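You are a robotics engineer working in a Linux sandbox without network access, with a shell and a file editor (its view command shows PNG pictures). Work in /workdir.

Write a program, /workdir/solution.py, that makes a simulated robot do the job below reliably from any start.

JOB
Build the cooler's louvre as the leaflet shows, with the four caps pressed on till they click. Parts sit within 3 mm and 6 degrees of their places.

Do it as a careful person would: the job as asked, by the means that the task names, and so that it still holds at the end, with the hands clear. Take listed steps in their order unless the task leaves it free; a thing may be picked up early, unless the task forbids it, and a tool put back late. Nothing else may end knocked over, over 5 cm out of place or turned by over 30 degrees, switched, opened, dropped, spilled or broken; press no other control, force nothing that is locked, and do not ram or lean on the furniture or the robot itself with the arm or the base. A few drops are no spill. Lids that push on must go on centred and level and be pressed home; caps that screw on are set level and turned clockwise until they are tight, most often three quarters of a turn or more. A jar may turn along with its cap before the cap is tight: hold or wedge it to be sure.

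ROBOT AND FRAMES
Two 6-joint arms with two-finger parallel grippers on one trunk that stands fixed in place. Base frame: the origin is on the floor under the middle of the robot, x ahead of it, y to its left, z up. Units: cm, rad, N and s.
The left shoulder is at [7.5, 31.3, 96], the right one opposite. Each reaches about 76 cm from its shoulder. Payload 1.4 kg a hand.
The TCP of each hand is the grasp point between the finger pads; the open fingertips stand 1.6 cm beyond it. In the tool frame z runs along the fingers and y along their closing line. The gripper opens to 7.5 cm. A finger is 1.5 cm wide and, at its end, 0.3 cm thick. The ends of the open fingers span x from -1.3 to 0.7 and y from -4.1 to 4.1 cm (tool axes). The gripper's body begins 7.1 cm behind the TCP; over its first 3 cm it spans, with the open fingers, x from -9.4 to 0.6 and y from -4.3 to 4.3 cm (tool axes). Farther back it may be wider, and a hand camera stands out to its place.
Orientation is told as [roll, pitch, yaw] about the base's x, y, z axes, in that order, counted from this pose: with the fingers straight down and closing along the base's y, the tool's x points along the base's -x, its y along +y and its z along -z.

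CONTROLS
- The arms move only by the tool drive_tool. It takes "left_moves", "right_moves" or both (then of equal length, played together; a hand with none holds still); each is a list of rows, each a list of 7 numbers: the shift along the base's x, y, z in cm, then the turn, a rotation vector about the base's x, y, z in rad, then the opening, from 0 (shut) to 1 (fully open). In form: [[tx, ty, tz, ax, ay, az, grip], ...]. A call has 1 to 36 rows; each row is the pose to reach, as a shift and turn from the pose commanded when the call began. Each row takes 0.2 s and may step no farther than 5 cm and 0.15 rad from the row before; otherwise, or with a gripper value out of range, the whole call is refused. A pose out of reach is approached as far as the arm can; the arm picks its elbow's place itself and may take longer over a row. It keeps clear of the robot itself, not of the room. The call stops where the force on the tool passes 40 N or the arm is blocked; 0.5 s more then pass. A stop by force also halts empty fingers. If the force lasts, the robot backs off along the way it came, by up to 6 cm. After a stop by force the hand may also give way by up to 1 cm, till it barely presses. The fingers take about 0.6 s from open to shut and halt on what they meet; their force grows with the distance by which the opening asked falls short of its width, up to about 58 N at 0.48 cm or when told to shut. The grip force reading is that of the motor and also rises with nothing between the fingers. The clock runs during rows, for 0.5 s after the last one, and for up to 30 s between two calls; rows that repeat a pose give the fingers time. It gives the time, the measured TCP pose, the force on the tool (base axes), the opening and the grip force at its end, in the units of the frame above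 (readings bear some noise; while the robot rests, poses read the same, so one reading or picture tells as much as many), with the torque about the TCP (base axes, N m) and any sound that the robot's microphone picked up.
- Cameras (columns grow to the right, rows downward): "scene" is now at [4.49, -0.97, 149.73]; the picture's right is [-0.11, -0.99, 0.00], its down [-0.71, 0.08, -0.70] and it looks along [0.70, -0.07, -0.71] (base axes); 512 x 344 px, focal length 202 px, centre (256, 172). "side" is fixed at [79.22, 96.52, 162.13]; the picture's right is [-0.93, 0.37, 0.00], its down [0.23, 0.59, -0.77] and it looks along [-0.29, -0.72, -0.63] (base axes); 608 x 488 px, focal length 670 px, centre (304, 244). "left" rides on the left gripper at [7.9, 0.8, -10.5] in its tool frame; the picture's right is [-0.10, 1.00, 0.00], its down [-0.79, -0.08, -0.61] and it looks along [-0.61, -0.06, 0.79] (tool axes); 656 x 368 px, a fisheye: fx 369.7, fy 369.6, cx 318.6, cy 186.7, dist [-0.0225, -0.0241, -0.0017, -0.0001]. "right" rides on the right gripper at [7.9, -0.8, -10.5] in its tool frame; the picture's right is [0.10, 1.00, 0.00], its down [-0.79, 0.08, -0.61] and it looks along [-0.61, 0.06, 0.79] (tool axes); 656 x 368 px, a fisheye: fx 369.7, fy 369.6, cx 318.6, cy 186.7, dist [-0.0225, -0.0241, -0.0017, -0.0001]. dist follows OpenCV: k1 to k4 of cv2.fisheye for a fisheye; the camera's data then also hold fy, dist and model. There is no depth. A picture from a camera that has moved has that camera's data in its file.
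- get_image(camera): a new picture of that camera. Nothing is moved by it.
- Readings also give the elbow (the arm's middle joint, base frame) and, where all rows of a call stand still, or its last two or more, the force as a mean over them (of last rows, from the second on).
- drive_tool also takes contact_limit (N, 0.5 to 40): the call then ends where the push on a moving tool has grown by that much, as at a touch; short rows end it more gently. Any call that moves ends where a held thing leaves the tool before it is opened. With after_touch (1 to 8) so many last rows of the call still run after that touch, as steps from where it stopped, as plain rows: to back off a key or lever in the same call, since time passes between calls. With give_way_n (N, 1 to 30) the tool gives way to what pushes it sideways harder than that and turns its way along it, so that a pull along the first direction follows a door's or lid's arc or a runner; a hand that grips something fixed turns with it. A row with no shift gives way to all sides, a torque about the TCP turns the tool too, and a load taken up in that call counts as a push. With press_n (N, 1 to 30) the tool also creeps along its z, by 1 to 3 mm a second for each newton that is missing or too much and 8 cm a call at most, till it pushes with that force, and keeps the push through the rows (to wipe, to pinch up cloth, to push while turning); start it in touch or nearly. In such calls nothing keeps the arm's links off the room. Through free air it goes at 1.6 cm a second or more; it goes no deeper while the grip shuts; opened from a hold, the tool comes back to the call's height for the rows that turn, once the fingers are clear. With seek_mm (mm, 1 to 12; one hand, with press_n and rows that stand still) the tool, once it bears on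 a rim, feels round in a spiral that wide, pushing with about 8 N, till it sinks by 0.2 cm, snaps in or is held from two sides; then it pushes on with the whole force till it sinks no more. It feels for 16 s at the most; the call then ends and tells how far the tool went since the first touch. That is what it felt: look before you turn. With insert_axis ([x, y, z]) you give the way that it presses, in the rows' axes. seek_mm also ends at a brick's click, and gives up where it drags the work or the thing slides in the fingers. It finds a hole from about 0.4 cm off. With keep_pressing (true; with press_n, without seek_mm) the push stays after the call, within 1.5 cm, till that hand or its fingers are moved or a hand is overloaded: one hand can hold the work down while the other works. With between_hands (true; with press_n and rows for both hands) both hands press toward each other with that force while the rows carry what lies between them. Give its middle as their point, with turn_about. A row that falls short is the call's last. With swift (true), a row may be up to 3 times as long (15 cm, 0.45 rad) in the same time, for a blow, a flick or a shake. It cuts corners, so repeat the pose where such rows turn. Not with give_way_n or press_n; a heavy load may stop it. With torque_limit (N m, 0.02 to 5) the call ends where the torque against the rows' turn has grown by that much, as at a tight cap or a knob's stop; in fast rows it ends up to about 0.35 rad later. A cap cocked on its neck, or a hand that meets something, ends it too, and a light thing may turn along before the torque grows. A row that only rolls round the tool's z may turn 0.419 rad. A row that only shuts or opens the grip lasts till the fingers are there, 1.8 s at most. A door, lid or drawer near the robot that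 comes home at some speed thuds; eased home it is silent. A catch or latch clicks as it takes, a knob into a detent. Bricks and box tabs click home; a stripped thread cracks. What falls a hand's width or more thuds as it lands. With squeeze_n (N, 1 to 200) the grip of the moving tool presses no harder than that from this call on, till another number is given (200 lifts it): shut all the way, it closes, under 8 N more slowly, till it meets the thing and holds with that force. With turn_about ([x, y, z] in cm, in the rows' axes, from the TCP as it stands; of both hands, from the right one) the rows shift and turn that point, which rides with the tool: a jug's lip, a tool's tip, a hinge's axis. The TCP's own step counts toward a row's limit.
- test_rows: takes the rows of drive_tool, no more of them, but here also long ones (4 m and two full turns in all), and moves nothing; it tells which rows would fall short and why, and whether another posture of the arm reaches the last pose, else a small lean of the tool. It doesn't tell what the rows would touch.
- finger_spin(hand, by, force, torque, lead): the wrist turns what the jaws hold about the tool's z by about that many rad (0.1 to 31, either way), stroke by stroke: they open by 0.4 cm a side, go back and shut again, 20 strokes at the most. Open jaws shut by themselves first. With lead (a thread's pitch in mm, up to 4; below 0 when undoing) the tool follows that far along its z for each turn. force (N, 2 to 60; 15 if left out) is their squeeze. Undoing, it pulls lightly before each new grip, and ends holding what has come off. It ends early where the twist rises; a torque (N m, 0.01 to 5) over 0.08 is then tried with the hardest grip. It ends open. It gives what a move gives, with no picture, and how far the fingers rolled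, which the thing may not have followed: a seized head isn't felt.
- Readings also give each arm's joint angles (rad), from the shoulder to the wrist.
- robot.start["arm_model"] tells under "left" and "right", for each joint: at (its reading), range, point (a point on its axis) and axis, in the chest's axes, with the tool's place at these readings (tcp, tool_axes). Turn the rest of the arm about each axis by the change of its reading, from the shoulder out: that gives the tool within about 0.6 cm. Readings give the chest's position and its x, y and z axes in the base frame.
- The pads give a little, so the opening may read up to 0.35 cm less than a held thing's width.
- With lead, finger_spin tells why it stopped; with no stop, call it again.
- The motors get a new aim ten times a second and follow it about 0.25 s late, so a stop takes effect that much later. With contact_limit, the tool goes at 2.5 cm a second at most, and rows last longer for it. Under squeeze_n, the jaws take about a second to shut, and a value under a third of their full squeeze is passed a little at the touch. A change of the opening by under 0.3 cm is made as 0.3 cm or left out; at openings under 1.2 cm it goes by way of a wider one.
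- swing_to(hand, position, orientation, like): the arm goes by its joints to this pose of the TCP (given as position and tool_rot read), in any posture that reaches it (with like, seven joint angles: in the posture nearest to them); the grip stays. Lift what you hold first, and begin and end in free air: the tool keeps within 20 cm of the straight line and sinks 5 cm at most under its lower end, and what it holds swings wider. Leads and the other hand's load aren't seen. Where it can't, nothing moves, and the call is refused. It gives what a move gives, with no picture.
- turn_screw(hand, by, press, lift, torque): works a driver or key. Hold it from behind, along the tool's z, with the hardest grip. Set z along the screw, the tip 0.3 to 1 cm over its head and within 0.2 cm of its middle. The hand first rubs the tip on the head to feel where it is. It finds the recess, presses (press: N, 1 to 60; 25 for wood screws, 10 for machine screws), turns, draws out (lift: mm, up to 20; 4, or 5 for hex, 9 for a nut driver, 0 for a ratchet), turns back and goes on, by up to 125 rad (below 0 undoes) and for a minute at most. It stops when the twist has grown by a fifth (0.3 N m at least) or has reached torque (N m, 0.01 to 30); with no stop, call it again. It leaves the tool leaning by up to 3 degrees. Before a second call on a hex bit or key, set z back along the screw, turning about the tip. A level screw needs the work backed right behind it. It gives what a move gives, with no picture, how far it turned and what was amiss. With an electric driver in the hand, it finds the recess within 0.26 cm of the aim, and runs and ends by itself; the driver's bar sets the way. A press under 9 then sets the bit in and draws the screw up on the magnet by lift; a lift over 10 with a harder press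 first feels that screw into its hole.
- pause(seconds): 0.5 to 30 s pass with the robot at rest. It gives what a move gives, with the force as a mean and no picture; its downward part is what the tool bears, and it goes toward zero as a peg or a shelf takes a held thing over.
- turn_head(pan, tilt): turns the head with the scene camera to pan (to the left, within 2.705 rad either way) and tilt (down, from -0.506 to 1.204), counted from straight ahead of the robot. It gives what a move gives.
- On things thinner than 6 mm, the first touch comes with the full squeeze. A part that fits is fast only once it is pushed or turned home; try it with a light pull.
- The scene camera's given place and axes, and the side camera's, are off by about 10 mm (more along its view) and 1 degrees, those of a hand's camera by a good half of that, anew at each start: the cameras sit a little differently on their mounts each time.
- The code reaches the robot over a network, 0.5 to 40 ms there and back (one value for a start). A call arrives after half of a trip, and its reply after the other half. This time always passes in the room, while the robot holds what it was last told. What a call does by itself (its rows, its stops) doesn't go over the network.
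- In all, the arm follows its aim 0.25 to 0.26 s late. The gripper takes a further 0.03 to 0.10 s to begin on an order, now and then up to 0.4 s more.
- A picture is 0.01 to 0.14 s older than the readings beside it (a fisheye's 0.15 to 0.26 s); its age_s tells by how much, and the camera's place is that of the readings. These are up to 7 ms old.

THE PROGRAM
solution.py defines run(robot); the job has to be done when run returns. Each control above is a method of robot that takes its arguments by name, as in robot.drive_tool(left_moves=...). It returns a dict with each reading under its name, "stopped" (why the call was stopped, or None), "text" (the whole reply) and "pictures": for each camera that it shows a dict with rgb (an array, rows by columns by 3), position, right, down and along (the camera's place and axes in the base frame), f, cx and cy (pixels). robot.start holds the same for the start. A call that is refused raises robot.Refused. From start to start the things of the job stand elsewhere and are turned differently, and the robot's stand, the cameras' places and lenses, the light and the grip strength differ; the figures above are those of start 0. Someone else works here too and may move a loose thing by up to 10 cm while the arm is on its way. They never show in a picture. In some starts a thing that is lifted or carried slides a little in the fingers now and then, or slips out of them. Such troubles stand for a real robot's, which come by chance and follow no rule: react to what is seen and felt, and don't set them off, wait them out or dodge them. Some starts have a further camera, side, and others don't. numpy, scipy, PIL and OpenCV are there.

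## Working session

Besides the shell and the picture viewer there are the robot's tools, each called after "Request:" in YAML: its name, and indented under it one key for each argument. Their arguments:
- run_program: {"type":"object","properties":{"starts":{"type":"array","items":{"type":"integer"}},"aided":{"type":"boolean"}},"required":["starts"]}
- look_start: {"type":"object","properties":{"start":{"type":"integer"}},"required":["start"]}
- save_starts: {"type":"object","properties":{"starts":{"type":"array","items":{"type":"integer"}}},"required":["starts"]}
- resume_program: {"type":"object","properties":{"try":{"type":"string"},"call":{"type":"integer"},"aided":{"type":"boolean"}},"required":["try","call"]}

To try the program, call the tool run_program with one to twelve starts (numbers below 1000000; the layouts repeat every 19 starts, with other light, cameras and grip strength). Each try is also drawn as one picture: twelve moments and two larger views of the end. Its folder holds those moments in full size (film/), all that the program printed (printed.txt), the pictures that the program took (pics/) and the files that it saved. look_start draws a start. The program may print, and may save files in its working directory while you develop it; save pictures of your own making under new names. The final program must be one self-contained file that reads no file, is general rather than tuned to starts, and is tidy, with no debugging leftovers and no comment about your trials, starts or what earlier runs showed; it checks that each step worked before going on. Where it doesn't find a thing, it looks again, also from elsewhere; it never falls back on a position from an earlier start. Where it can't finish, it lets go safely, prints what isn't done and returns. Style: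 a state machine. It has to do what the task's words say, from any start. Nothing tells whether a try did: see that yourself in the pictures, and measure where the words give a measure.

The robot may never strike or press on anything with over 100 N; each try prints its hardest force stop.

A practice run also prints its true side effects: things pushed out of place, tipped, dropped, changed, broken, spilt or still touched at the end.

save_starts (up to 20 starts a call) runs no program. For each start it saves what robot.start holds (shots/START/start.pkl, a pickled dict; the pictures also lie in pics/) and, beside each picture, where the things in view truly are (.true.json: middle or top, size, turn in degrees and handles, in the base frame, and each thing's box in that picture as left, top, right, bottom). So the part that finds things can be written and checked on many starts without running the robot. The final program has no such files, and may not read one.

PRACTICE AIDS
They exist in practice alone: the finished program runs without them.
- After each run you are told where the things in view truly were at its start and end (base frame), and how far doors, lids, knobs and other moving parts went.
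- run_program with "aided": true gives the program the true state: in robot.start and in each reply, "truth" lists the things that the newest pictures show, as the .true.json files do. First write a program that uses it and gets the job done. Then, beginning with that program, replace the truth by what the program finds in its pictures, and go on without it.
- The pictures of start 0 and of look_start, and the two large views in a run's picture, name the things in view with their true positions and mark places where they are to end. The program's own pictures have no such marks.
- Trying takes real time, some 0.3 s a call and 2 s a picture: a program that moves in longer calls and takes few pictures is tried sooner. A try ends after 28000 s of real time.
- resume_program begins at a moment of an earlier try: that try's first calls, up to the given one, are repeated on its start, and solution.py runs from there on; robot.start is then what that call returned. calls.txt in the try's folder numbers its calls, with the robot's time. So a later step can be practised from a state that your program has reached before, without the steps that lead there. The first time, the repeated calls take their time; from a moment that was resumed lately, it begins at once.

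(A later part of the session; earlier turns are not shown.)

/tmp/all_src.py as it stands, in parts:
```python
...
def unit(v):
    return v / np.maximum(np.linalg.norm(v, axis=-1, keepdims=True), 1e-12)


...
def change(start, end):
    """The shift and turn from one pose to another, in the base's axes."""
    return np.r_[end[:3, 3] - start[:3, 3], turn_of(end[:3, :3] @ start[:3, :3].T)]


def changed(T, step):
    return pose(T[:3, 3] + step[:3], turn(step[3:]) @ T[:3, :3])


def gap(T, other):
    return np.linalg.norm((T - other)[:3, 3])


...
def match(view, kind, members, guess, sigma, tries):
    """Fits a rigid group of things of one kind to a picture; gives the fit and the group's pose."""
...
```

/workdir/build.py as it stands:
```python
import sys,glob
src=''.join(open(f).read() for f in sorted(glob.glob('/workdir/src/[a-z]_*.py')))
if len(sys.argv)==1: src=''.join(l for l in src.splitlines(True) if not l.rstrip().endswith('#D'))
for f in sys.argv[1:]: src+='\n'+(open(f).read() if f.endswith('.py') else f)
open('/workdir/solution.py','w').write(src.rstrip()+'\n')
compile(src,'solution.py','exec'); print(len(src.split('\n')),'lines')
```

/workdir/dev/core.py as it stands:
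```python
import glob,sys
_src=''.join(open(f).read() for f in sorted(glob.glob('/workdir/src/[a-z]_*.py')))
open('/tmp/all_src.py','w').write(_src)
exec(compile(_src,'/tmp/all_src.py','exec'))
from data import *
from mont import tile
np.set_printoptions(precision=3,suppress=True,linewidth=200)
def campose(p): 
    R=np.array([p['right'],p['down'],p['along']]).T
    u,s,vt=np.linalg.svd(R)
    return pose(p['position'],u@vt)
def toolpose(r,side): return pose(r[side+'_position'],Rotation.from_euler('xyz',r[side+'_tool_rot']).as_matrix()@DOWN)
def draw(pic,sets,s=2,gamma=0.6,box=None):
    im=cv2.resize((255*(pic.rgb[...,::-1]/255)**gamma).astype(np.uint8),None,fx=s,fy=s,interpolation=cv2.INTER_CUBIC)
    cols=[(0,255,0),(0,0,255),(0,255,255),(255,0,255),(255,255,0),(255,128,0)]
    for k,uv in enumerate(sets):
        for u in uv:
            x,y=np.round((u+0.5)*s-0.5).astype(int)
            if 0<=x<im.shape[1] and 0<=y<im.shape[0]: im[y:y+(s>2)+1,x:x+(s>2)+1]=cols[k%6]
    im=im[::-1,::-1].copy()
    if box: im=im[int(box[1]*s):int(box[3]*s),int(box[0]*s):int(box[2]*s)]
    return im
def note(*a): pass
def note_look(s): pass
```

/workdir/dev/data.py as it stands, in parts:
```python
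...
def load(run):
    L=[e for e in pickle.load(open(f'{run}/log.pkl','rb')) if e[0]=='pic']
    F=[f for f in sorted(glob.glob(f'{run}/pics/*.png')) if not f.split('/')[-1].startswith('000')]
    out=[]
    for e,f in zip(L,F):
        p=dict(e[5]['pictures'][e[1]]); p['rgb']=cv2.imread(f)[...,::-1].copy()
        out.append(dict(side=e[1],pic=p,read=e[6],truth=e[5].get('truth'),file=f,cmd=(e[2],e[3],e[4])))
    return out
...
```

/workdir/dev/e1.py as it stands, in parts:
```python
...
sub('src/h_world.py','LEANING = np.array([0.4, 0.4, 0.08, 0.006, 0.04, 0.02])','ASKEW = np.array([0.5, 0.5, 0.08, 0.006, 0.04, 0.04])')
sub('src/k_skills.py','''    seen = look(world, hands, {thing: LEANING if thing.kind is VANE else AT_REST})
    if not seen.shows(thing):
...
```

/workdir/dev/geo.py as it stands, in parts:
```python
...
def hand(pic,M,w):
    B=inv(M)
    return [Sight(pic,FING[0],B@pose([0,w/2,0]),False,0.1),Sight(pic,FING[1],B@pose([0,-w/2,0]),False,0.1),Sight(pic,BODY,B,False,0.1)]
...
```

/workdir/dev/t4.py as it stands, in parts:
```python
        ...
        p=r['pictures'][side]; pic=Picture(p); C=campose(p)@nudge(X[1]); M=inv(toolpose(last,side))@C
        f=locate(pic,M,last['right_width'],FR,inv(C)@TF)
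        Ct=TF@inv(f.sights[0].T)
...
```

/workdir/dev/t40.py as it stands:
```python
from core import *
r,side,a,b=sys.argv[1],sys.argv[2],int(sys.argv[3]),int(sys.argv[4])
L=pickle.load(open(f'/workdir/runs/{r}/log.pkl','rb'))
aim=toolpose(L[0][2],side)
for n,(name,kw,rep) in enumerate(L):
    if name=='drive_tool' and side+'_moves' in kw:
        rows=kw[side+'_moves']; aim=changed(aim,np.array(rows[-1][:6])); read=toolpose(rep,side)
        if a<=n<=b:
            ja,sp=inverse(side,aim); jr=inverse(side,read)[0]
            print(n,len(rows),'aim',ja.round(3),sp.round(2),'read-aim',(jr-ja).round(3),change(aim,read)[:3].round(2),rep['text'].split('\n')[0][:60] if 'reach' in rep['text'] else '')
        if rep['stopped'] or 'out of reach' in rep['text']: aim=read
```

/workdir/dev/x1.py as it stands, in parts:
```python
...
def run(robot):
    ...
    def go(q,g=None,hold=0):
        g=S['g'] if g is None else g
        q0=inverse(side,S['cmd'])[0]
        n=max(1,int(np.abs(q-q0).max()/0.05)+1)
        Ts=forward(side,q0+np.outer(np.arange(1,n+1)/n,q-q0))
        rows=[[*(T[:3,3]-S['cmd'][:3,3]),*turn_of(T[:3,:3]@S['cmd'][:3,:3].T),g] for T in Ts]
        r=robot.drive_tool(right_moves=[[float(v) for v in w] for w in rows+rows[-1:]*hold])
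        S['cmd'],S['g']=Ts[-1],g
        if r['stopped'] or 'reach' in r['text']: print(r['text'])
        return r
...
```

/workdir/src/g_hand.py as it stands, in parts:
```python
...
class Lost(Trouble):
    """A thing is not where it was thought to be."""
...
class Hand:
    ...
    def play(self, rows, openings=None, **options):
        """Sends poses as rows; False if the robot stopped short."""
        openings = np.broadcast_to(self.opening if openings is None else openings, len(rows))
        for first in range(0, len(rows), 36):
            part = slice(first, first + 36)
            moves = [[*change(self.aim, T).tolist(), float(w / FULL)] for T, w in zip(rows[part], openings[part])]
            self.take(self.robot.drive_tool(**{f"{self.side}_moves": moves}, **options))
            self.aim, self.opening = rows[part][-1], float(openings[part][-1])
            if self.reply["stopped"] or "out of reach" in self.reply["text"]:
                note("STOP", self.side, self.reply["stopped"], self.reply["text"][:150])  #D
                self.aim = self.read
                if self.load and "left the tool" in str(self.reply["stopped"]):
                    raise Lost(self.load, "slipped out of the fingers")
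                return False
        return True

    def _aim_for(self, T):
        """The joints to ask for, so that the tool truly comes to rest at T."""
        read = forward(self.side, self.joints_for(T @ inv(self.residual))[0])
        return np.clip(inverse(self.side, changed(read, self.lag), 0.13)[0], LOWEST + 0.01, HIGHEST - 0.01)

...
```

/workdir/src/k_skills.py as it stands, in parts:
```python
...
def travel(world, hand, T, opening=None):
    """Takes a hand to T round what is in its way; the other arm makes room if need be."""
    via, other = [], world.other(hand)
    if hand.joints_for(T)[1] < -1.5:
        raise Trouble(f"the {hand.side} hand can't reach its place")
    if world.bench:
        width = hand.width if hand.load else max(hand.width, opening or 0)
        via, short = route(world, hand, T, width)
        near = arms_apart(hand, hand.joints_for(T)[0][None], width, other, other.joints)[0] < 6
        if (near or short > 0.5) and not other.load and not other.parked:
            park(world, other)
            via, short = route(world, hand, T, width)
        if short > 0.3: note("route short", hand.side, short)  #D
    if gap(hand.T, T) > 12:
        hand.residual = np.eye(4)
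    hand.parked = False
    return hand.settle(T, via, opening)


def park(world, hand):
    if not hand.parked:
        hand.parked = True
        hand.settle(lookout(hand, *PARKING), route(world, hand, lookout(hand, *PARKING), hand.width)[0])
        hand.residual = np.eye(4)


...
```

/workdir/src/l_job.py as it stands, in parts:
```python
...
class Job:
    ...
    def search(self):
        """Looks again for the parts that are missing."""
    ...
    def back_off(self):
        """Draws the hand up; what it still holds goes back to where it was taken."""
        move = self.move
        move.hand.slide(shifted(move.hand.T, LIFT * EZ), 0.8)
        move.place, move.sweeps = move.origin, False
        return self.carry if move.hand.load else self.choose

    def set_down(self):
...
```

```bash
cd /workdir/dev && python3 - <<'E'
import pickle,glob,re,collections
import numpy as np
np.set_printoptions(precision=2,suppress=True,linewidth=200)
C=collections.Counter(); ex={}
for d in sorted(glob.glob('/workdir/runs/0[12]*_start*')):
    try: L=pickle.load(open(d+'/log.pkl','rb'))
    except Exception: continue
    for k,e in enumerate(L):
        if len(e)!=3: continue
        name,kw,r=e
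        t=r.get('text','')
        for l in t.split('\n'):
            if name=='drive_tool' and not re.match(r'(left|right)_|time_s|chest|head pan|heard',l):
                key=re.sub(r'-?[\d.]+','#',l).replace('left','X').replace('right','X')[:260]+' | '+str(bool(r.get('stopped')))
                C[key]+=1; ex.setdefault(key,[]).append((d[-12:],k))
for k,v in C.most_common(): print(v,k,ex[k][-3:])
for d in sorted(glob.glob('/workdir/runs/02[2-9]*_start*')):
    try: S=pickle.load(open(d+'/snaps.pkl','rb'))
    except Exception: continue
    out=[]
    for n,s in S.items():
        if len(s['loose'])==1:
            t=s['things'][s['loose'][0][0]]; x=s['x'][-6:]
            if t[2] and (abs(x[2])>0.42 or np.abs(x[3:]).max()>0.075): out.append(f'{n}{t[0][0]}{x}')
    if out and '022_start100' not in d: print(d[-12:],*out[:3])
E
```

```text
27095 X joints allow a turn about the tool's z of: [#, #] | False [('029_start183', 540), ('029_start183', 543), ('029_start183', 544)]
334 X hand out of reach, approached as far as the arm can: row # (row #: the arm would meet the other arm; short by # cm and # rad) | False [('/016_start66', 826), ('/016_start66', 827), ('/016_start71', 397)]
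225 stops so far: # | False [('/016_start65', 529), ('/016_start65', 532), ('/016_start65', 533)]
215 X hand out of reach, approached as far as the arm can: row # (row #: the arm would meet the robot's body; short by # cm and # rad) | False [('022_start100', 693), ('022_start100', 695), ('022_start100', 697)]
11 X joints allow a turn about the tool's z of: [#, #] | True [('/026_start89', 27), ('028_start163', 433), ('029_start183', 301)]
8 stopped in row # (X hand): the held thing X the tool; the commanded pose is now the measured one | True [('/026_start89', 27), ('028_start163', 433), ('029_start183', 301)]
4 X hand out of reach, approached as far as the arm can: row # (row #: the arm can't take that pose from this posture; short by # cm and # rad) | False [('028_start154', 483), ('028_start165', 567), ('029_start170', 588)]
3 X hand out of reach, approached as far as the arm can: row # (row #: the arm would meet the other arm; short by # cm and # rad) | True [('s/013_start3', 240), ('/016_start60', 224), ('/016_start65', 385)]
3 stops so far: # | True [('s/013_start3', 240), ('/016_start60', 224), ('/016_start65', 385)]
3 stopped in row # (X hand): the arm was blocked (arm near the other arm); the commanded pose is now the measured one | True [('s/013_start3', 240), ('/016_start60', 224), ('/016_start65', 385)]
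1 the X forearm leant on something, up to # N | False [('/016_start57', 566)]
/022_start96 456v[ 0.29  0.04 -0.01  0.   -0.08 -0.01]
023_start108 249v[ 0.05 -0.49 -1.12 -0.22 -0.    0.  ]
024_start104 209v[ 0.03 -0.22  0.49  0.   -0.01  0.01]
024_start114 455v[ 0.25 -0.09  0.   -0.   -0.09  0.  ] 465v[-0.25 -0.02 -0.05 -0.04  0.08 -0.  ] 599v[ 0.29 -0.06  0.06  0.   -0.08 -0.01]
024_start115 383l[ 0.03  0.04  0.45  0.   -0.01 -0.01]
024_start131 420l[ 0.05  0.11 -0.52  0.04 -0.01  0.  ]
025_start110 60v[ 0.02 -0.32 -0.2  -0.08 -0.01  0.  ]
025_start111 297v[ 0.03  0.25 -0.46 -0.04 -0.01  0.  ]
027_start152 268v[ 0.36 -0.    0.03  0.01 -0.08 -0.01] 292v[ 0.35 -0.07  0.06 -0.   -0.09 -0.01]
027_start157 201v[ 0.29  0.07 -0.04  0.01 -0.08  0.  ] 391k[-0.26  0.14  0.51 -0.02  0.   -0.  ] 455k[ 0.08  0.06  0.48 -0.01  0.01  0.  ]
027_start158 291v[ 0.09 -0.08 -0.81 -0.07 -0.01  0.  ]
028_start154 158v[ 0.01 -1.96  0.53  0.02 -0.01  0.01]
028_start162 152v[ 0.03 -0.02 -0.41 -0.11 -0.01 -0.01] 205v[ 0.01 -0.15 -0.42 -0.11 -0.01  0.  ] 326v[ 0.15 -0.07  0.12  0.01 -0.08 -0.02]
028_start176 81v[-0.01 -0.1  -0.29 -0.09 -0.01  0.  ] 191v[ 0.04  0.01 -0.49 -0.07  0.    0.  ]
029_start168 88v[-0.01  0.06 -0.8  -0.02 -0.    0.  ] 117v[ 0.04 -0.22 -0.21 -0.08 -0.01 -0.  ]
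029_start175 202v[-0.03  0.12 -0.42 -0.1  -0.    0.01] 206v[ 0.07  0.03 -0.55 -0.09  0.   -0.01]
029_start182 297v[ 0.11  0.01 -0.01 -0.01 -0.08 -0.01]
029_start183 161v[ 0.04  0.16 -0.3  -0.08 -0.    0.  ] 232v[ 0.03 -0.06 -0.39 -0.11 -0.01  0.  ]
```

```bash
cd /workdir/dev && python3 - <<'E'
import pickle,re
for d,k in (('028_start154', 483), ('028_start165', 567), ('029_start170', 588),('022_start100', 693),('016_start71',397)):
    L=pickle.load(open(f'/workdir/runs/{d}/log.pkl','rb')); print(d,re.findall('out of reach.*',L[k][2]['text']),[a for a in L[k][2] if not re.match('left_|right_',a)])
E
python3 t40.py 028_start154 left 482 500 | cut -c1-130 | head -4; python3 t40.py 028_start165 right 566 572 | cut -c1-130 | head -4
```

```text
028_start154 ["out of reach, approached as far as the arm can: row 1 (row 1: the arm can't take that pose from this posture; short by 0.0 cm and 0.052 rad)"] ['stopped', 'text', 'time_s', 'left hand out of reach, approached as far as the arm can', "left joints allow a turn about the tool's z of", 'chest position', 'chest axes', 'head pan, tilt', 'pictures']
028_start165 ["out of reach, approached as far as the arm can: row 1 (row 1: the arm can't take that pose from this posture; short by 0.0 cm and 0.052 rad)"] ['stopped', 'text', 'time_s', 'right hand out of reach, approached as far as the arm can', "right joints allow a turn about the tool's z of", 'chest position', 'chest axes', 'pictures']
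029_start170 ["out of reach, approached as far as the arm can: row 1 (row 1: the arm can't take that pose from this posture; short by 0.0 cm and 0.087 rad)"] ['stopped', 'text', 'time_s', 'right hand out of reach, approached as far as the arm can', "right joints allow a turn about the tool's z of", 'chest position', 'chest axes', 'pictures']
022_start100 ["out of reach, approached as far as the arm can: row 5 (row 5: the arm would meet the robot's body; short by 0.4 cm and 0.017 rad)"] ['stopped', 'text', 'time_s', 'left hand out of reach, approached as far as the arm can', "left joints allow a turn about the tool's z of", 'chest position', 'chest axes', 'pictures']
016_start71 ['out of reach, approached as far as the arm can: row 31 (row 31: the arm would meet the other arm; short by 0.5 cm and 0.017 rad)'] ['stopped', 'text', 'time_s', 'right hand out of reach, approached as far as the arm can', "right joints allow a turn about the tool's z of", 'chest position', 'chest axes', 'pictures']
482 9 aim [-0.481  0.827  1.154  0.829  0.027  0.171] 8.36 read-aim [-0.003 -0.02  -0.015 -0.022  0.002 -0.003] [ 1.14 -0.71  1.46
483 2 aim [-0.481  0.827  1.154  0.829  0.027  0.171] 8.36 read-aim [-0.004 -0.025 -0.009 -0.028  0.004 -0.002] [ 1.16 -0.76  1.57
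484 6 aim [-0.481  0.755  1.064  0.937  0.025  0.172] 7.14 read-aim [ 0.    -0.023  0.124 -0.085  0.003 -0.002] [-1.37  0.81 -2.12
496 25 aim [-0.447  0.61   1.247  0.457 -0.469 -1.439] 9.71 read-aim [-0.001 -0.038  0.116 -0.079  0.008 -0.005] [-1.24  0.7  -1.3
566 7 aim [0.501 0.665 1.412 0.635 0.015 0.009] 12.33 read-aim [-0.001 -0.016 -0.016 -0.025  0.001 -0.002] [1.22 0.65 1.36] 
567 2 aim [0.501 0.665 1.412 0.635 0.015 0.009] 12.33 read-aim [-0.001 -0.019 -0.016 -0.026  0.    -0.001] [1.27 0.64 1.48] time_s
568 6 aim [0.504 0.586 1.323 0.748 0.008 0.012] 10.89 read-aim [-0.001 -0.019  0.108 -0.077  0.003 -0.001] [-1.37 -0.76 -1.91] 
572 19 aim [-0.434  0.152  1.393  1.596 -0.007  0.002] 12.02 read-aim [-0.039 -0.03   0.088 -0.057  0.004  0.033] [-1.22 -0.63 -1.
```

```bash
cd /workdir/dev && cat > /tmp/e.py <<'E'
from sub import *
cut('src/g_hand.py','            if self.reply["stopped"] or "out of reach"','    def _aim_for','''            short = re.search(r"row (\\d+): .*short by ([\\d.]+) cm and ([\\d.]+) rad", self.reply["text"])
            if short or self.reply["stopped"]: note("STOP", self.side, self.reply["stopped"], short and short[0])  #D
            if self.reply["stopped"]:
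                self.aim = self.read
                if self.load and "left the tool" in self.reply["stopped"]:
                    raise Lost(self.load, "slipped out of the fingers")
                return False
            if short:
                row = rows[part][int(short[1]) - 1]
                toward = unit(change(row, self.read).reshape(2, 3))
                self.aim = changed(row, np.r_[toward[0] * float(short[2]), toward[1] * float(short[3])])
                return False
        return True

''')
sub('src/k_skills.py','''        hand.residual = np.eye(4)


def look(''','''        hand.residual = np.eye(4)
        if gap(hand.read, hand.aim) > 1.0:          # in free air, the arm is where it was told to be
            hand.aim, hand.lag = hand.read, np.zeros(6)


def look(''')
sub('src/l_job.py','''        return self.carry if move.hand.load else self.choose
''','''        if move.hand.load:
            return self.carry
        park(self.world, move.hand)
        return self.choose
''')
E
python3 - < /tmp/e.py; python3 - <<'E'
import pickle,glob,re,numpy as np
from core import *
# check the rule for the aim against old runs: what is left of read-aim in the free moves after such a call
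for d in ('029_start170','028_start154','028_start165','016_start71','022_start100'):
    L=pickle.load(open(f'/workdir/runs/{d}/log.pkl','rb')); out=[]
    for side in ('left','right'):
        aim=toolpose(L[0][2],side); since=99
        for n,(name,kw,r) in enumerate(L):
            if name!='drive_tool' or side+'_moves' not in kw or 'text' not in r: continue
            rows=[changed(aim,np.array(m[:6])) for m in kw[side+'_moves']]; aim=rows[-1]; read=toolpose(r,side); since+=1
            short = re.search(r"row (\d+): .*short by ([\d.]+) cm and ([\d.]+) rad", r["text"])
            if r['stopped']: aim=read
            elif short:
                row=rows[int(short[1])-1]; t=unit(change(row,read).reshape(2,3)); aim=changed(row,np.r_[t[0]*float(short[2]),t[1]*float(short[3])]); since=0
            if since==2: out.append((n,change(aim,read).round(2)))
    print(d,out[:2],type(r['stopped']))
L=pickle.load(open('/workdir/runs/029_start183/log.pkl','rb')); print(np.array(L[301][1]['right_moves']).round(3).tolist(),L[301][2]['right_grip_force'],L[301][2]['right_width'],L[302][2]['right_grip_force'],type(L[301][2]['stopped']))
E
```

```text
029_start170 [(592, array([ 0.02, -0.08,  0.41,  0.01,  0.01, -0.  ]))] <class 'NoneType'>
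028_start154 [(496, array([-0.08, -0.06,  0.25, -0.  , -0.  , -0.01]))] <class 'NoneType'>
028_start165 [(572, array([ 0.06,  0.01,  0.12,  0.  , -0.01, -0.01]))] <class 'NoneType'>
016_start71 [(569, array([ 0.04,  0.01,  0.57,  0.02, -0.01,  0.01]))] <class 'NoneType'>
022_start100 [(325, array([ 0.11,  0.11,  0.84,  0.08, -0.03, -0.08])), (362, array([ 0.13,  0.06,  0.33,  0.12, -0.04, -0.1 ]))] <class 'NoneType'>
[[0.031, 0.0, 0.694, -0.001, -0.001, 0.0, 0.0], [0.062, 0.0, 1.387, -0.003, -0.002, 0.001, 0.0], [0.093, 0.001, 2.081, -0.004, -0.003, 0.001, 0.0], [0.125, 0.001, 2.775, -0.006, -0.004, 0.001, 0.0], [0.156, 0.001, 3.468, -0.007, -0.005, 0.001, 0.0], [0.187, 0.001, 4.162, -0.009, -0.006, 0.002, 0.0], [0.187, 0.001, 4.162, -0.009, -0.006, 0.002, 0.0]] 2.1 0.0 2.3 <class 'str'>
```

```bash
cd /workdir && cat > solution.py <<'E'
def run(robot):
    def show(r): print(r["time_s"], r["right_position"], r["right_width"], r["right_grip_force"], r["right_wrist_force"], r["stopped"])
    show(robot.start)
    robot.get_image(camera="right")
    for k in range(5):
        show(robot.drive_tool(right_moves=[[0.03, 0, 0.9, 0, 0, 0, 0]]))
        robot.get_image(camera="right")
E
```

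```text
(no output)
```

Request:
resume_program:
  try: "029_start183"
  call: 300

```text
start 183: the program ran to its end; ended at 667 s after 11 calls; force stops 0; side effects: none; picture: runs/030_start183/film.png
truly, at the start (base frame, cm): vane middle [55.5, 42.6, 76.7], turned -93.0 degrees; vane middle [55.4, 39.8, 76.7], turned -93.0 degrees; vane middle [55.2, 37.0, 76.7], turned -93.0 degrees; vane middle [55.1, 34.2, 76.7], turned -93.0 degrees; vane middle [54.9, 31.4, 76.7], turned -93.0 degrees; vane middle [54.8, 28.6, 76.7], turned -93.0 degrees; vane middle [54.6, 25.8, 76.7], turned -93.0 degrees; vane middle [54.5, 23.0, 76.7], turned -93.0 degrees; link bar middle [40.3, -37.8, 76.5], turned -94.0 degrees; keeper strip middle [46.8, -37.3, 76.1], turned -105.0 degrees; keeper strip middle [52.1, -38.7, 76.1], turned -105.0 degrees; press cap middle [68.5, -20.0, 75.2], turned -128.0 degrees; press cap middle [47.9, -20.3, 75.2], turned 39.0 degrees; press cap middle [65.3, -15.0, 75.2], turned -144.0 degrees; press cap middle [60.3, -51.7, 75.2], turned 154.0 degrees; strip rest middle [49.4, -38.0, 75.0], turned -105.0 degrees
truly, at the end (base frame, cm): vane middle [54.9, 8.0, 77.5], turned -94.0 degrees; vane middle [54.7, 5.3, 77.5], turned -94.0 degrees; vane middle [54.5, 2.5, 77.5], turned -94.0 degrees; vane middle [54.1, -3.1, 77.5], turned -94.0 degrees; vane middle [53.7, -8.7, 77.5], turned -94.0 degrees; vane middle [53.5, -11.5, 77.5], turned -94.0 degrees; vane middle [53.9, -5.9, 77.5], turned -94.0 degrees; vane middle [54.3, -0.3, 77.5], turned -94.0 degrees; link bar middle [54.3, -1.7, 78.9], turned -94.0 degrees; keeper strip middle [47.0, -37.4, 78.7], turned -104.0 degrees; keeper strip middle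 [52.1, -38.7, 76.1], turned -105.0 degrees; press cap middle [68.5, -20.0, 75.2], turned -128.0 degrees; press cap middle [47.9, -20.3, 75.2], turned 39.0 degrees; press cap middle [38.9, -1.1, 75.2], turned -104.0 degrees; press cap middle [60.3, -51.7, 75.2], turned 154.0 degrees; strip rest middle [49.4, -38.0, 75.0], turned -105.0 degrees
663.5 [46.82, -37.19, 76.72] 1.63 27.2 [-0.1, -0.3, -0.4] None
664.3 [46.4, -37.2, 76.9] 1.63 26.6 [-0.7, 0.5, -0.3] None
665.0 [46.34, -37.13, 77.79] 1.63 26.9 [1.2, 0.2, -1.4] None
665.8 [46.36, -37.11, 78.71] 1.63 27.1 [-0.3, 0.4, -1.0] None
666.5 [46.39, -37.13, 79.55] 1.63 27.1 [0.4, -0.1, -1.3] None
667.3 [46.45, -37.12, 80.42] 1.72 0.7 [-0.2, -0.6, -0.3] None
```

```bash
cd /workdir && python3 build.py dev/rec.py
```

```text
2427 lines
```

Request:
run_program:
  starts: [171,172,177,178,179,189,184,181]

```text
start 171: the program ran to its end; ended at 1369 s after 619 calls; force stops 0; side effects: none; picture: runs/031_start171/film.png
truly, at the start (base frame, cm): vane middle [46.5, 36.9, 76.0], turned -62.0 degrees; vane middle [47.8, 34.4, 76.0], turned -62.0 degrees; vane middle [49.1, 31.9, 76.0], turned -62.0 degrees; vane middle [50.4, 29.5, 76.0], turned -62.0 degrees; vane middle [51.7, 27.0, 76.0], turned -62.0 degrees; vane middle [53.0, 24.5, 76.0], turned -62.0 degrees; vane middle [54.3, 22.0, 76.0], turned -62.0 degrees; vane middle [55.6, 19.6, 76.0], turned -62.0 degrees; link bar middle [40.4, -37.5, 75.8], turned 104.0 degrees; keeper strip middle [53.1, -31.7, 75.4], turned -98.0 degrees; keeper strip middle [58.5, -32.5, 75.4], turned -98.0 degrees; press cap middle [71.9, -31.8, 74.5], turned -5.0 degrees; press cap middle [44.6, -13.8, 74.5], turned -159.0 degrees; strip rest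 middle [55.8, -32.1, 74.3], turned -98.0 degrees; vane stand middle [51.1, 28.2, 74.4], turned -62.0 degrees
truly, at the end (base frame, cm): vane middle [55.8, -11.9, 76.8], turned -92.0 degrees; vane middle [55.9, -9.1, 76.8], turned -92.0 degrees; vane middle [56.0, -6.3, 76.8], turned -92.0 degrees; vane middle [56.1, -3.5, 76.8], turned -92.0 degrees; vane middle [56.2, -0.7, 76.8], turned -92.0 degrees; vane middle [56.4, 2.1, 76.8], turned -92.0 degrees; vane middle [56.5, 4.9, 76.8], turned -92.0 degrees; vane middle [56.6, 7.7, 76.8], turned -92.0 degrees; link bar middle [56.2, -2.0, 78.2], turned 88.0 degrees; keeper strip middle [48.6, -1.9, 78.8], turned -92.0 degrees; keeper strip middle [63.6, -2.3, 78.8], turned -92.0 degrees; press cap middle [48.3, -14.0, 80.1], turned 9.0 degrees; press cap middle [64.2, 9.8, 80.1], turned -170.0 degrees; press cap middle [63.3, -14.5, 80.1], turned 100.0 degrees; vane stand middle [49.9, 30.2, 74.4], turned -61.0 degrees; strip rest middle [55.8, -32.1, 74.3], turned -98.0 degrees
The louvre is built.

start 172: the program ran to its end; ended at 1413 s after 635 calls; force stops 0; side effects: none; picture: runs/031_start172/film.png
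truly, at the start (base frame, cm): vane middle [45.8, 55.8, 76.9], turned -88.0 degrees; vane middle [45.9, 53.0, 76.9], turned -88.0 degrees; vane middle [46.0, 50.2, 76.9], turned -88.0 degrees; vane middle [46.1, 47.4, 76.9], turned -88.0 degrees; vane middle [46.2, 44.6, 76.9], turned -88.0 degrees; vane middle [46.3, 41.9, 76.9], turned -88.0 degrees; vane middle [46.4, 39.1, 76.9], turned -88.0 degrees; vane middle [46.5, 36.3, 76.9], turned -88.0 degrees; link bar middle [44.0, -16.2, 76.7], turned -107.0 degrees; keeper strip middle [56.6, -23.9, 76.3], turned -76.0 degrees; keeper strip middle [61.9, -22.6, 76.3], turned -76.0 degrees; press cap middle [37.3, -19.5, 75.4], turned -93.0 degrees; press cap middle [74.3, -11.1, 75.4], turned -155.0 degrees; press cap middle [69.4, -29.4, 75.4], turned -170.0 degrees; press cap middle [64.8, 1.6, 75.4], turned 90.0 degrees; vane stand middle [46.1, 46.0, 75.4], turned -88.0 degrees
truly, at the end (base frame, cm): vane middle [51.4, 21.3, 77.7], turned -85.0 degrees; vane middle [51.7, 18.5, 77.7], turned -85.0 degrees; vane middle [51.9, 15.7, 77.7], turned -85.0 degrees; vane middle [52.1, 12.9, 77.7], turned -85.0 degrees; vane middle [52.4, 10.2, 77.7], turned -85.0 degrees; vane middle [52.6, 7.4, 77.7], turned -85.0 degrees; vane middle [52.9, 4.6, 77.7], turned -85.0 degrees; vane middle [53.1, 1.7, 77.7], turned -85.0 degrees; link bar middle [52.3, 11.6, 79.1], turned -85.0 degrees; keeper strip middle [44.8, 10.8, 79.7], turned 95.0 degrees; keeper strip middle [59.8, 12.1, 79.7], turned -86.0 degrees; press cap middle [58.9, 24.3, 81.0], turned -40.0 degrees; press cap middle [43.9, 23.0, 81.0], turned -124.0 degrees; press cap middle [60.8, -0.1, 81.0], turned -146.0 degrees; press cap middle [45.9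, -1.3, 81.0], turned 74.0 degrees; vane stand middle [46.1, 45.4, 75.4], turned -87.0 degrees
The louvre is built.

start 177: the program ran to its end; ended at 1216 s after 578 calls; force stops 0; side effects: none; picture: runs/031_start177/film.png
truly, at the start (base frame, cm): vane middle [54.4, 38.4, 76.0], turned -89.0 degrees; vane middle [54.5, 35.6, 76.0], turned -89.0 degrees; vane middle [54.5, 32.8, 76.0], turned -89.0 degrees; vane middle [54.6, 30.0, 76.0], turned -89.0 degrees; vane middle [54.6, 27.2, 76.0], turned -89.0 degrees; vane middle [54.7, 24.4, 76.0], turned -89.0 degrees; vane middle [54.7, 21.6, 76.0], turned -89.0 degrees; vane middle [54.8, 18.8, 76.0], turned -89.0 degrees; link bar middle [43.3, -45.7, 75.8], turned -96.0 degrees; keeper strip middle [56.5, -38.1, 75.4], turned -74.0 degrees; keeper strip middle [61.7, -36.6, 75.4], turned -74.0 degrees; press cap middle [78.2, -32.8, 74.5], turned -69.0 degrees; press cap middle [45.0, -24.0, 74.5], turned 11.0 degrees; press cap middle [68.2, -52.6, 74.5], turned 122.0 degrees; strip rest middle [59.1, -37.4, 74.3], turned -74.0 degrees; vane stand middle [54.6, 28.6, 74.5], turned -89.0 degrees
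truly, at the end (base frame, cm): vane middle [55.7, 0.6, 76.8], turned -87.0 degrees; vane middle [55.9, -5.0, 76.8], turned -87.0 degrees; vane middle [56.4, -13.4, 76.8], turned -87.0 degrees; vane middle [56.2, -10.6, 76.8], turned -87.0 degrees; vane middle [56.1, -7.8, 76.8], turned -87.0 degrees; vane middle [55.8, -2.2, 76.8], turned -87.0 degrees; vane middle [55.5, 3.4, 76.8], turned -87.0 degrees; vane middle [55.4, 6.2, 76.8], turned -87.0 degrees; link bar middle [55.9, -3.6, 78.2], turned -87.0 degrees; keeper strip middle [63.3, -3.2, 78.8], turned -87.0 degrees; keeper strip middle [48.4, -4.0, 78.8], turned 93.0 degrees; press cap middle [64.0, -15.4, 80.1], turned 132.0 degrees; press cap middle [47.8, 8.2, 80.1], turned -18.0 degrees; press cap middle [62.8, 8.9, 80.1], turned 48.0 degrees; press cap middle [49.1, -16.2, 80.1], turned 154.0 degrees; vane stand middle [54.5, 29.0, 74.5], turned -89.0 degrees
The louvre is built.

start 178: the program ran to its end; ended at 1172 s after 407 calls; force stops 0; side effects: none; picture: runs/031_start178/film.png
truly, at the start (base frame, cm): vane middle [56.7, 39.5, 77.3], turned -98.0 degrees; vane middle [56.3, 36.7, 77.3], turned -98.0 degrees; vane middle [56.0, 34.0, 77.3], turned -98.0 degrees; vane middle [55.6, 31.2, 77.3], turned -98.0 degrees; vane middle [55.2, 28.4, 77.3], turned -98.0 degrees; vane middle [54.8, 25.7, 77.3], turned -98.0 degrees; vane middle [54.4, 22.9, 77.3], turned -98.0 degrees; vane middle [54.0, 20.1, 77.3], turned -98.0 degrees; link bar middle [41.2, -32.6, 77.1], turned -97.0 degrees; keeper strip middle [49.8, -36.6, 76.7], turned -71.0 degrees; keeper strip middle [54.9, -34.8, 76.7], turned -71.0 degrees; press cap middle [68.9, -35.4, 75.8], turned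 -121.0 degrees; press cap middle [61.3, -51.8, 75.8], turned 52.0 degrees; press cap middle [78.4, -43.4, 75.8], turned -166.0 degrees; strip rest middle [52.3, -35.7, 75.6], turned -71.0 degrees
truly, at the end (base frame, cm): vane middle [57.8, 7.1, 78.0], turned -92.0 degrees; vane middle [57.6, 4.3, 78.0], turned -92.0 degrees; vane middle [57.6, 1.5, 78.0], turned -92.0 degrees; vane middle [57.4, -1.3, 78.0], turned -92.0 degrees; vane middle [57.3, -4.1, 78.0], turned -92.0 degrees; vane middle [57.1, -9.7, 78.0], turned -92.0 degrees; vane middle [57.0, -12.5, 78.0], turned -92.0 degrees; vane middle [57.2, -6.9, 78.0], turned -92.0 degrees; link bar middle [57.4, -2.7, 79.4], turned -92.0 degrees; keeper strip middle [79.6, -49.4, 75.5], turned -87.0 degrees; keeper strip middle [64.8, -2.9, 80.1], turned -92.0 degrees; press cap middle [41.6, 3.5, 75.8], turned -72.0 degrees; press cap middle [61.3, -51.8, 75.8], turned 52.0 degrees; press cap middle [81.0, -43.2, 75.8], turned 161.0 degrees; strip rest middle [52.3, -35.7, 75.6], turned -71.0 degrees; vane stand middle [55.3, 29.7, 75.7], turned -98.0 degrees
A step failed: the keeper strip slipped out of the fingers.
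No keeper strip that a hand can bring to its seat was found.
Not done: 1 x keeper strip, 4 x cap

start 179: the program ran to its end; ended at 1226 s after 531 calls; force stops 0; side effects: none; picture: runs/031_start179/film.png
truly, at the start (base frame, cm): vane middle [58.2, 46.3, 77.1], turned -104.0 degrees; vane middle [57.6, 43.6, 77.1], turned -104.0 degrees; vane middle [56.9, 40.9, 77.1], turned -104.0 degrees; vane middle [56.2, 38.1, 77.1], turned -104.0 degrees; vane middle [55.5, 35.4, 77.1], turned -104.0 degrees; vane middle [54.8, 32.7, 77.1], turned -104.0 degrees; vane middle [54.2, 30.0, 77.1], turned -104.0 degrees; vane middle [53.5, 27.3, 77.1], turned -104.0 degrees; link bar middle [44.8, -27.0, 76.9], turned 116.0 degrees; keeper strip middle [52.6, -23.7, 76.5], turned -82.0 degrees; keeper strip middle [57.9, -23.0, 76.5], turned -82.0 degrees; press cap middle [68.1, -27.1, 75.6], turned -3.0 degrees; press cap middle [40.7, -14.1, 75.6], turned -78.0 degrees; press cap middle [72.5, -19.5, 75.6], turned -79.0 degrees; strip rest middle [55.2, -23.4, 75.4], turned -82.0 degrees
truly, at the end (base frame, cm): vane middle [51.7, 16.0, 77.9], turned -84.0 degrees; vane middle [52.0, 13.2, 77.9], turned -84.0 degrees; vane middle [52.2, 10.5, 77.9], turned -84.0 degrees; vane middle [52.5, 7.7, 77.9], turned -84.0 degrees; vane middle [52.8, 4.9, 77.9], turned -84.0 degrees; vane middle [53.1, 2.1, 77.9], turned -84.0 degrees; vane middle [53.4, -0.7, 77.9], turned -84.0 degrees; vane middle [53.7, -3.5, 77.9], turned -84.0 degrees; link bar middle [52.7, 6.3, 79.3], turned 96.0 degrees; keeper strip middle [60.1, 7.0, 79.9], turned -84.0 degrees; keeper strip middle [45.1, 5.4, 79.9], turned 96.0 degrees; press cap middle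 [43.9, 17.6, 81.3], turned 46.0 degrees; press cap middle [58.8, 19.2, 81.3], turned -34.0 degrees; press cap middle [46.5, -6.6, 81.3], turned -49.0 degrees; press cap middle [61.4, -5.1, 81.3], turned -37.0 degrees; vane stand middle [55.6, 36.2, 75.6], turned -103.0 degrees
The louvre is built.

start 189: the program ran to its end; ended at 1361 s after 602 calls; force stops 0; side effects: none; picture: runs/031_start189/film.png
truly, at the start (base frame, cm): vane middle [51.0, 27.4, 77.2], turned -99.0 degrees; vane middle [50.6, 24.7, 77.2], turned -99.0 degrees; vane middle [50.1, 21.9, 77.2], turned -99.0 degrees; vane middle [49.7, 19.1, 77.2], turned -99.0 degrees; vane middle [49.2, 16.4, 77.2], turned -99.0 degrees; vane middle [48.8, 13.6, 77.2], turned -99.0 degrees; vane middle [48.3, 10.8, 77.2], turned -99.0 degrees; vane middle [47.9, 8.1, 77.2], turned -99.0 degrees; link bar middle [41.5, -31.7, 77.0], turned -105.0 degrees; keeper strip middle [52.9, -43.7, 76.6], turned -92.0 degrees; keeper strip middle [58.3, -43.9, 76.6], turned -92.0 degrees; press cap middle [70.1, -5.4, 75.7], turned -101.0 degrees; press cap middle [49.2, -63.3, 75.7], turned -151.0 degrees; press cap middle [67.1, -38.0, 75.7], turned 118.0 degrees; press cap middle [64.2, -32.8, 75.7], turned -67.0 degrees; louvre frame middle [57.2, -11.9, 78.6], turned -93.0 degrees
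truly, at the end (base frame, cm): vane middle [57.5, -2.2, 78.0], turned -93.0 degrees; vane middle [57.2, -7.8, 78.0], turned -93.0 degrees; vane middle [57.0, -13.3, 78.0], turned -93.0 degrees; vane middle [57.1, -10.5, 78.0], turned -93.0 degrees; vane middle [57.4, -4.9, 78.0], turned -93.0 degrees; vane middle [56.8, -16.1, 78.0], turned -93.0 degrees; vane middle [56.7, -18.9, 78.0], turned -93.0 degrees; vane middle [56.5, -21.7, 78.0], turned -93.0 degrees; link bar middle [57.1, -11.9, 79.4], turned -93.0 degrees; keeper strip middle [49.5, -11.6, 80.0], turned 87.0 degrees; keeper strip middle [64.5, -12.4, 80.0], turned -93.0 degrees; press cap middle [65.2, -0.1, 81.3], turned -89.0 degrees; press cap middle [49.0, -23.8, 81.3], turned -107.0 degrees; press cap middle [64.0, -24.5, 81.3], turned 125.0 degrees; press cap middle [50.2, 0.6, 81.3], turned -31.0 degrees; strip rest middle [55.6, -43.8, 75.5], turned -92.0 degrees
A step failed: the cap does not show under the hand.
A step failed: the cap is not where it was.
The louvre is built.

start 184: the program ran to its end; ended at 1154 s after 534 calls; force stops 0; side effects: none; picture: runs/031_start184/film.png
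truly, at the start (base frame, cm): vane middle [55.4, 45.0, 76.3], turned -85.0 degrees; vane middle [55.6, 42.2, 76.3], turned -85.0 degrees; vane middle [55.9, 39.5, 76.3], turned -85.0 degrees; vane middle [56.2, 36.7, 76.3], turned -85.0 degrees; vane middle [56.4, 33.9, 76.3], turned -85.0 degrees; vane middle [56.7, 31.1, 76.3], turned -85.0 degrees; vane middle [57.0, 28.3, 76.3], turned -85.0 degrees; vane middle [57.2, 25.5, 76.3], turned -85.0 degrees; link bar middle [43.2, -38.6, 76.1], turned -78.0 degrees; keeper strip middle [52.2, -27.0, 75.7], turned -93.0 degrees; keeper strip middle [57.5, -27.3, 75.7], turned -93.0 degrees; press cap middle [38.6, -0.1, 74.8], turned -5.0 degrees; press cap middle [71.2, 3.5, 74.8], turned 32.0 degrees; press cap middle [38.9, -8.3, 74.8], turned 101.0 degrees; press cap middle [60.9, -42.6, 74.8], turned -101.0 degrees; strip rest middle [54.8, -27.1, 74.6], turned -93.0 degrees
truly, at the end (base frame, cm): vane middle [54.9, 11.8, 77.0], turned -88.0 degrees; vane middle [55.1, 6.2, 77.0], turned -88.0 degrees; vane middle [55.3, 0.6, 77.0], turned -88.0 degrees; vane middle [55.5, -5.0, 77.0], turned -88.0 degrees; vane middle [55.4, -2.1, 77.0], turned -88.0 degrees; vane middle [55.2, 3.4, 77.0], turned -88.0 degrees; vane middle [55.0, 9.0, 77.0], turned -88.0 degrees; vane middle [54.8, 14.6, 77.0], turned -88.0 degrees; link bar middle [55.2, 4.9, 78.4], turned -88.0 degrees; keeper strip middle [62.6, 5.1, 79.1], turned -88.0 degrees; keeper strip middle [47.6, 4.6, 79.1], turned -88.0 degrees; press cap middle [47.2, 16.8, 80.4], turned 22.0 degrees; press cap middle [63.0, -7.1, 80.4], turned 5.0 degrees; press cap middle [62.2, 17.3, 80.4], turned 144.0 degrees; press cap middle [48.0, -7.6, 80.4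], turned -67.0 degrees; vane stand middle [56.3, 35.0, 74.7], turned -84.0 degrees
The louvre is built.

start 181: the program ran to its end; ended at 1234 s after 561 calls; force stops 0; side effects: none; picture: runs/031_start181/film.png
truly, at the start (base frame, cm): vane middle [48.6, 33.1, 76.7], turned -66.0 degrees; vane middle [49.7, 30.5, 76.7], turned -66.0 degrees; vane middle [50.8, 28.0, 76.7], turned -66.0 degrees; vane middle [52.0, 25.4, 76.7], turned -66.0 degrees; vane middle [53.1, 22.8, 76.7], turned -66.0 degrees; vane middle [54.2, 20.3, 76.7], turned -66.0 degrees; vane middle [55.3, 17.7, 76.7], turned -66.0 degrees; vane middle [56.5, 15.1, 76.7], turned -66.0 degrees; link bar middle [44.5, -33.0, 76.5], turned -82.0 degrees; keeper strip middle [62.9, -40.1, 76.1], turned -99.0 degrees; keeper strip middle [68.2, -40.9, 76.1], turned -99.0 degrees; press cap middle [74.2, -4.2, 75.2], turned 94.0 degrees; press cap middle [39.4, -28.1, 75.2], turned 94.0 degrees; press cap middle [56.3, -36.6, 75.2], turned 146.0 degrees; press cap middle [45.2, -51.0, 75.2], turned -179.0 degrees; vane stand middle [52.5, 24.1, 75.1], turned -66.0 degrees
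truly, at the end (base frame, cm): vane middle [57.9, -8.7, 77.5], turned -92.0 degrees; vane middle [58.0, -5.9, 77.5], turned -92.0 degrees; vane middle [58.1, -3.1, 77.5], turned -92.0 degrees; vane middle [58.2, -0.3, 77.5], turned -92.0 degrees; vane middle [58.3, 2.5, 77.5], turned -92.0 degrees; vane middle [57.8, -11.5, 77.5], turned -92.0 degrees; vane middle [57.7, -14.3, 77.5], turned -92.0 degrees; vane middle [57.6, -17.1, 77.5], turned -92.0 degrees; link bar middle [58.0, -7.2, 78.9], turned -92.0 degrees; keeper strip middle [50.4, -7.0, 79.5], turned -92.0 degrees; keeper strip middle [65.5, -7.5, 79.5], turned -92.0 degrees; press cap middle [65.9, 4.7, 80.8], turned 148.0 degrees; press cap middle [50.1, -19.2, 80.8], turned 92.0 degrees; press cap middle [50.9, 5.2, 80.8], turned -175.0 degrees; press cap middle [65.1, -19.7, 80.8], turned -146.0 degrees; vane stand middle [51.4, 26.5, 75.1], turned -67.0 degrees
The louvre is built.
```

```bash
cd /workdir && cp solution.py keep/sol_031.py && ls && ls dev src && wc -l src/*
```

```text
build.py
dev
keep
pics
runs
shots
solution.py
src
start0
summ.py
dev:
brief.py
core.py
crop.py
data.py
dry.py
dry2.py
e1.py
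explib.py
finger.pkl
fingerfit.py
geo.py
keep.sh
kin0.py
maps.py
mont.py
off.py
par.sh
rec.py
replay.py
slips.py
sounds.py
stats.py
sub.py
t1.py
t10.py
t11.py
t12.py
t13.py
t14.py
t15.py
t16.py
t17.py
t18.py
t19.py
t2.py
t20.py
t21.py
t22.py
t23.py
t24.py
t25.py
t26.py
t27.py
t28.py
t29.py
t3.py
t30.py
t31.py
t32.py
t33.py
t34.py
t35.py
t36.py
t37.py
t38.py
t39.py
t4.py
t40.py
t41.py
t42.py
t43.py
t44.py
t45.py
t46.py
t47.py
t48.py
t49.py
t5.py
t50.py
t51.py
t52.py
t53.py
t6.py
t7.py
t8.py
t9.py
tt.py
x1.py
x2.py
x3.py
x4.py
x5.py
x6.py
x7.py
x8.py
x9.py
xlib.py
zoom.py

src:
a_geom.py
b_shape.py
c_view.py
d_fit.py
e_kin.py
f_parts.py
g_hand.py
h_world.py
i_find.py
j_plan.py
j_sweep.py
k_skills.py
l_job.py
   101 src/a_geom.py
   102 src/b_shape.py
   105 src/c_view.py
   151 src/d_fit.py
    64 src/e_kin.py
   106 src/f_parts.py
   266 src/g_hand.py
   228 src/h_world.py
   230 src/i_find.py
   338 src/j_plan.py
    69 src/j_sweep.py
   295 src/k_skills.py
   300 src/l_job.py
  2355 total
```

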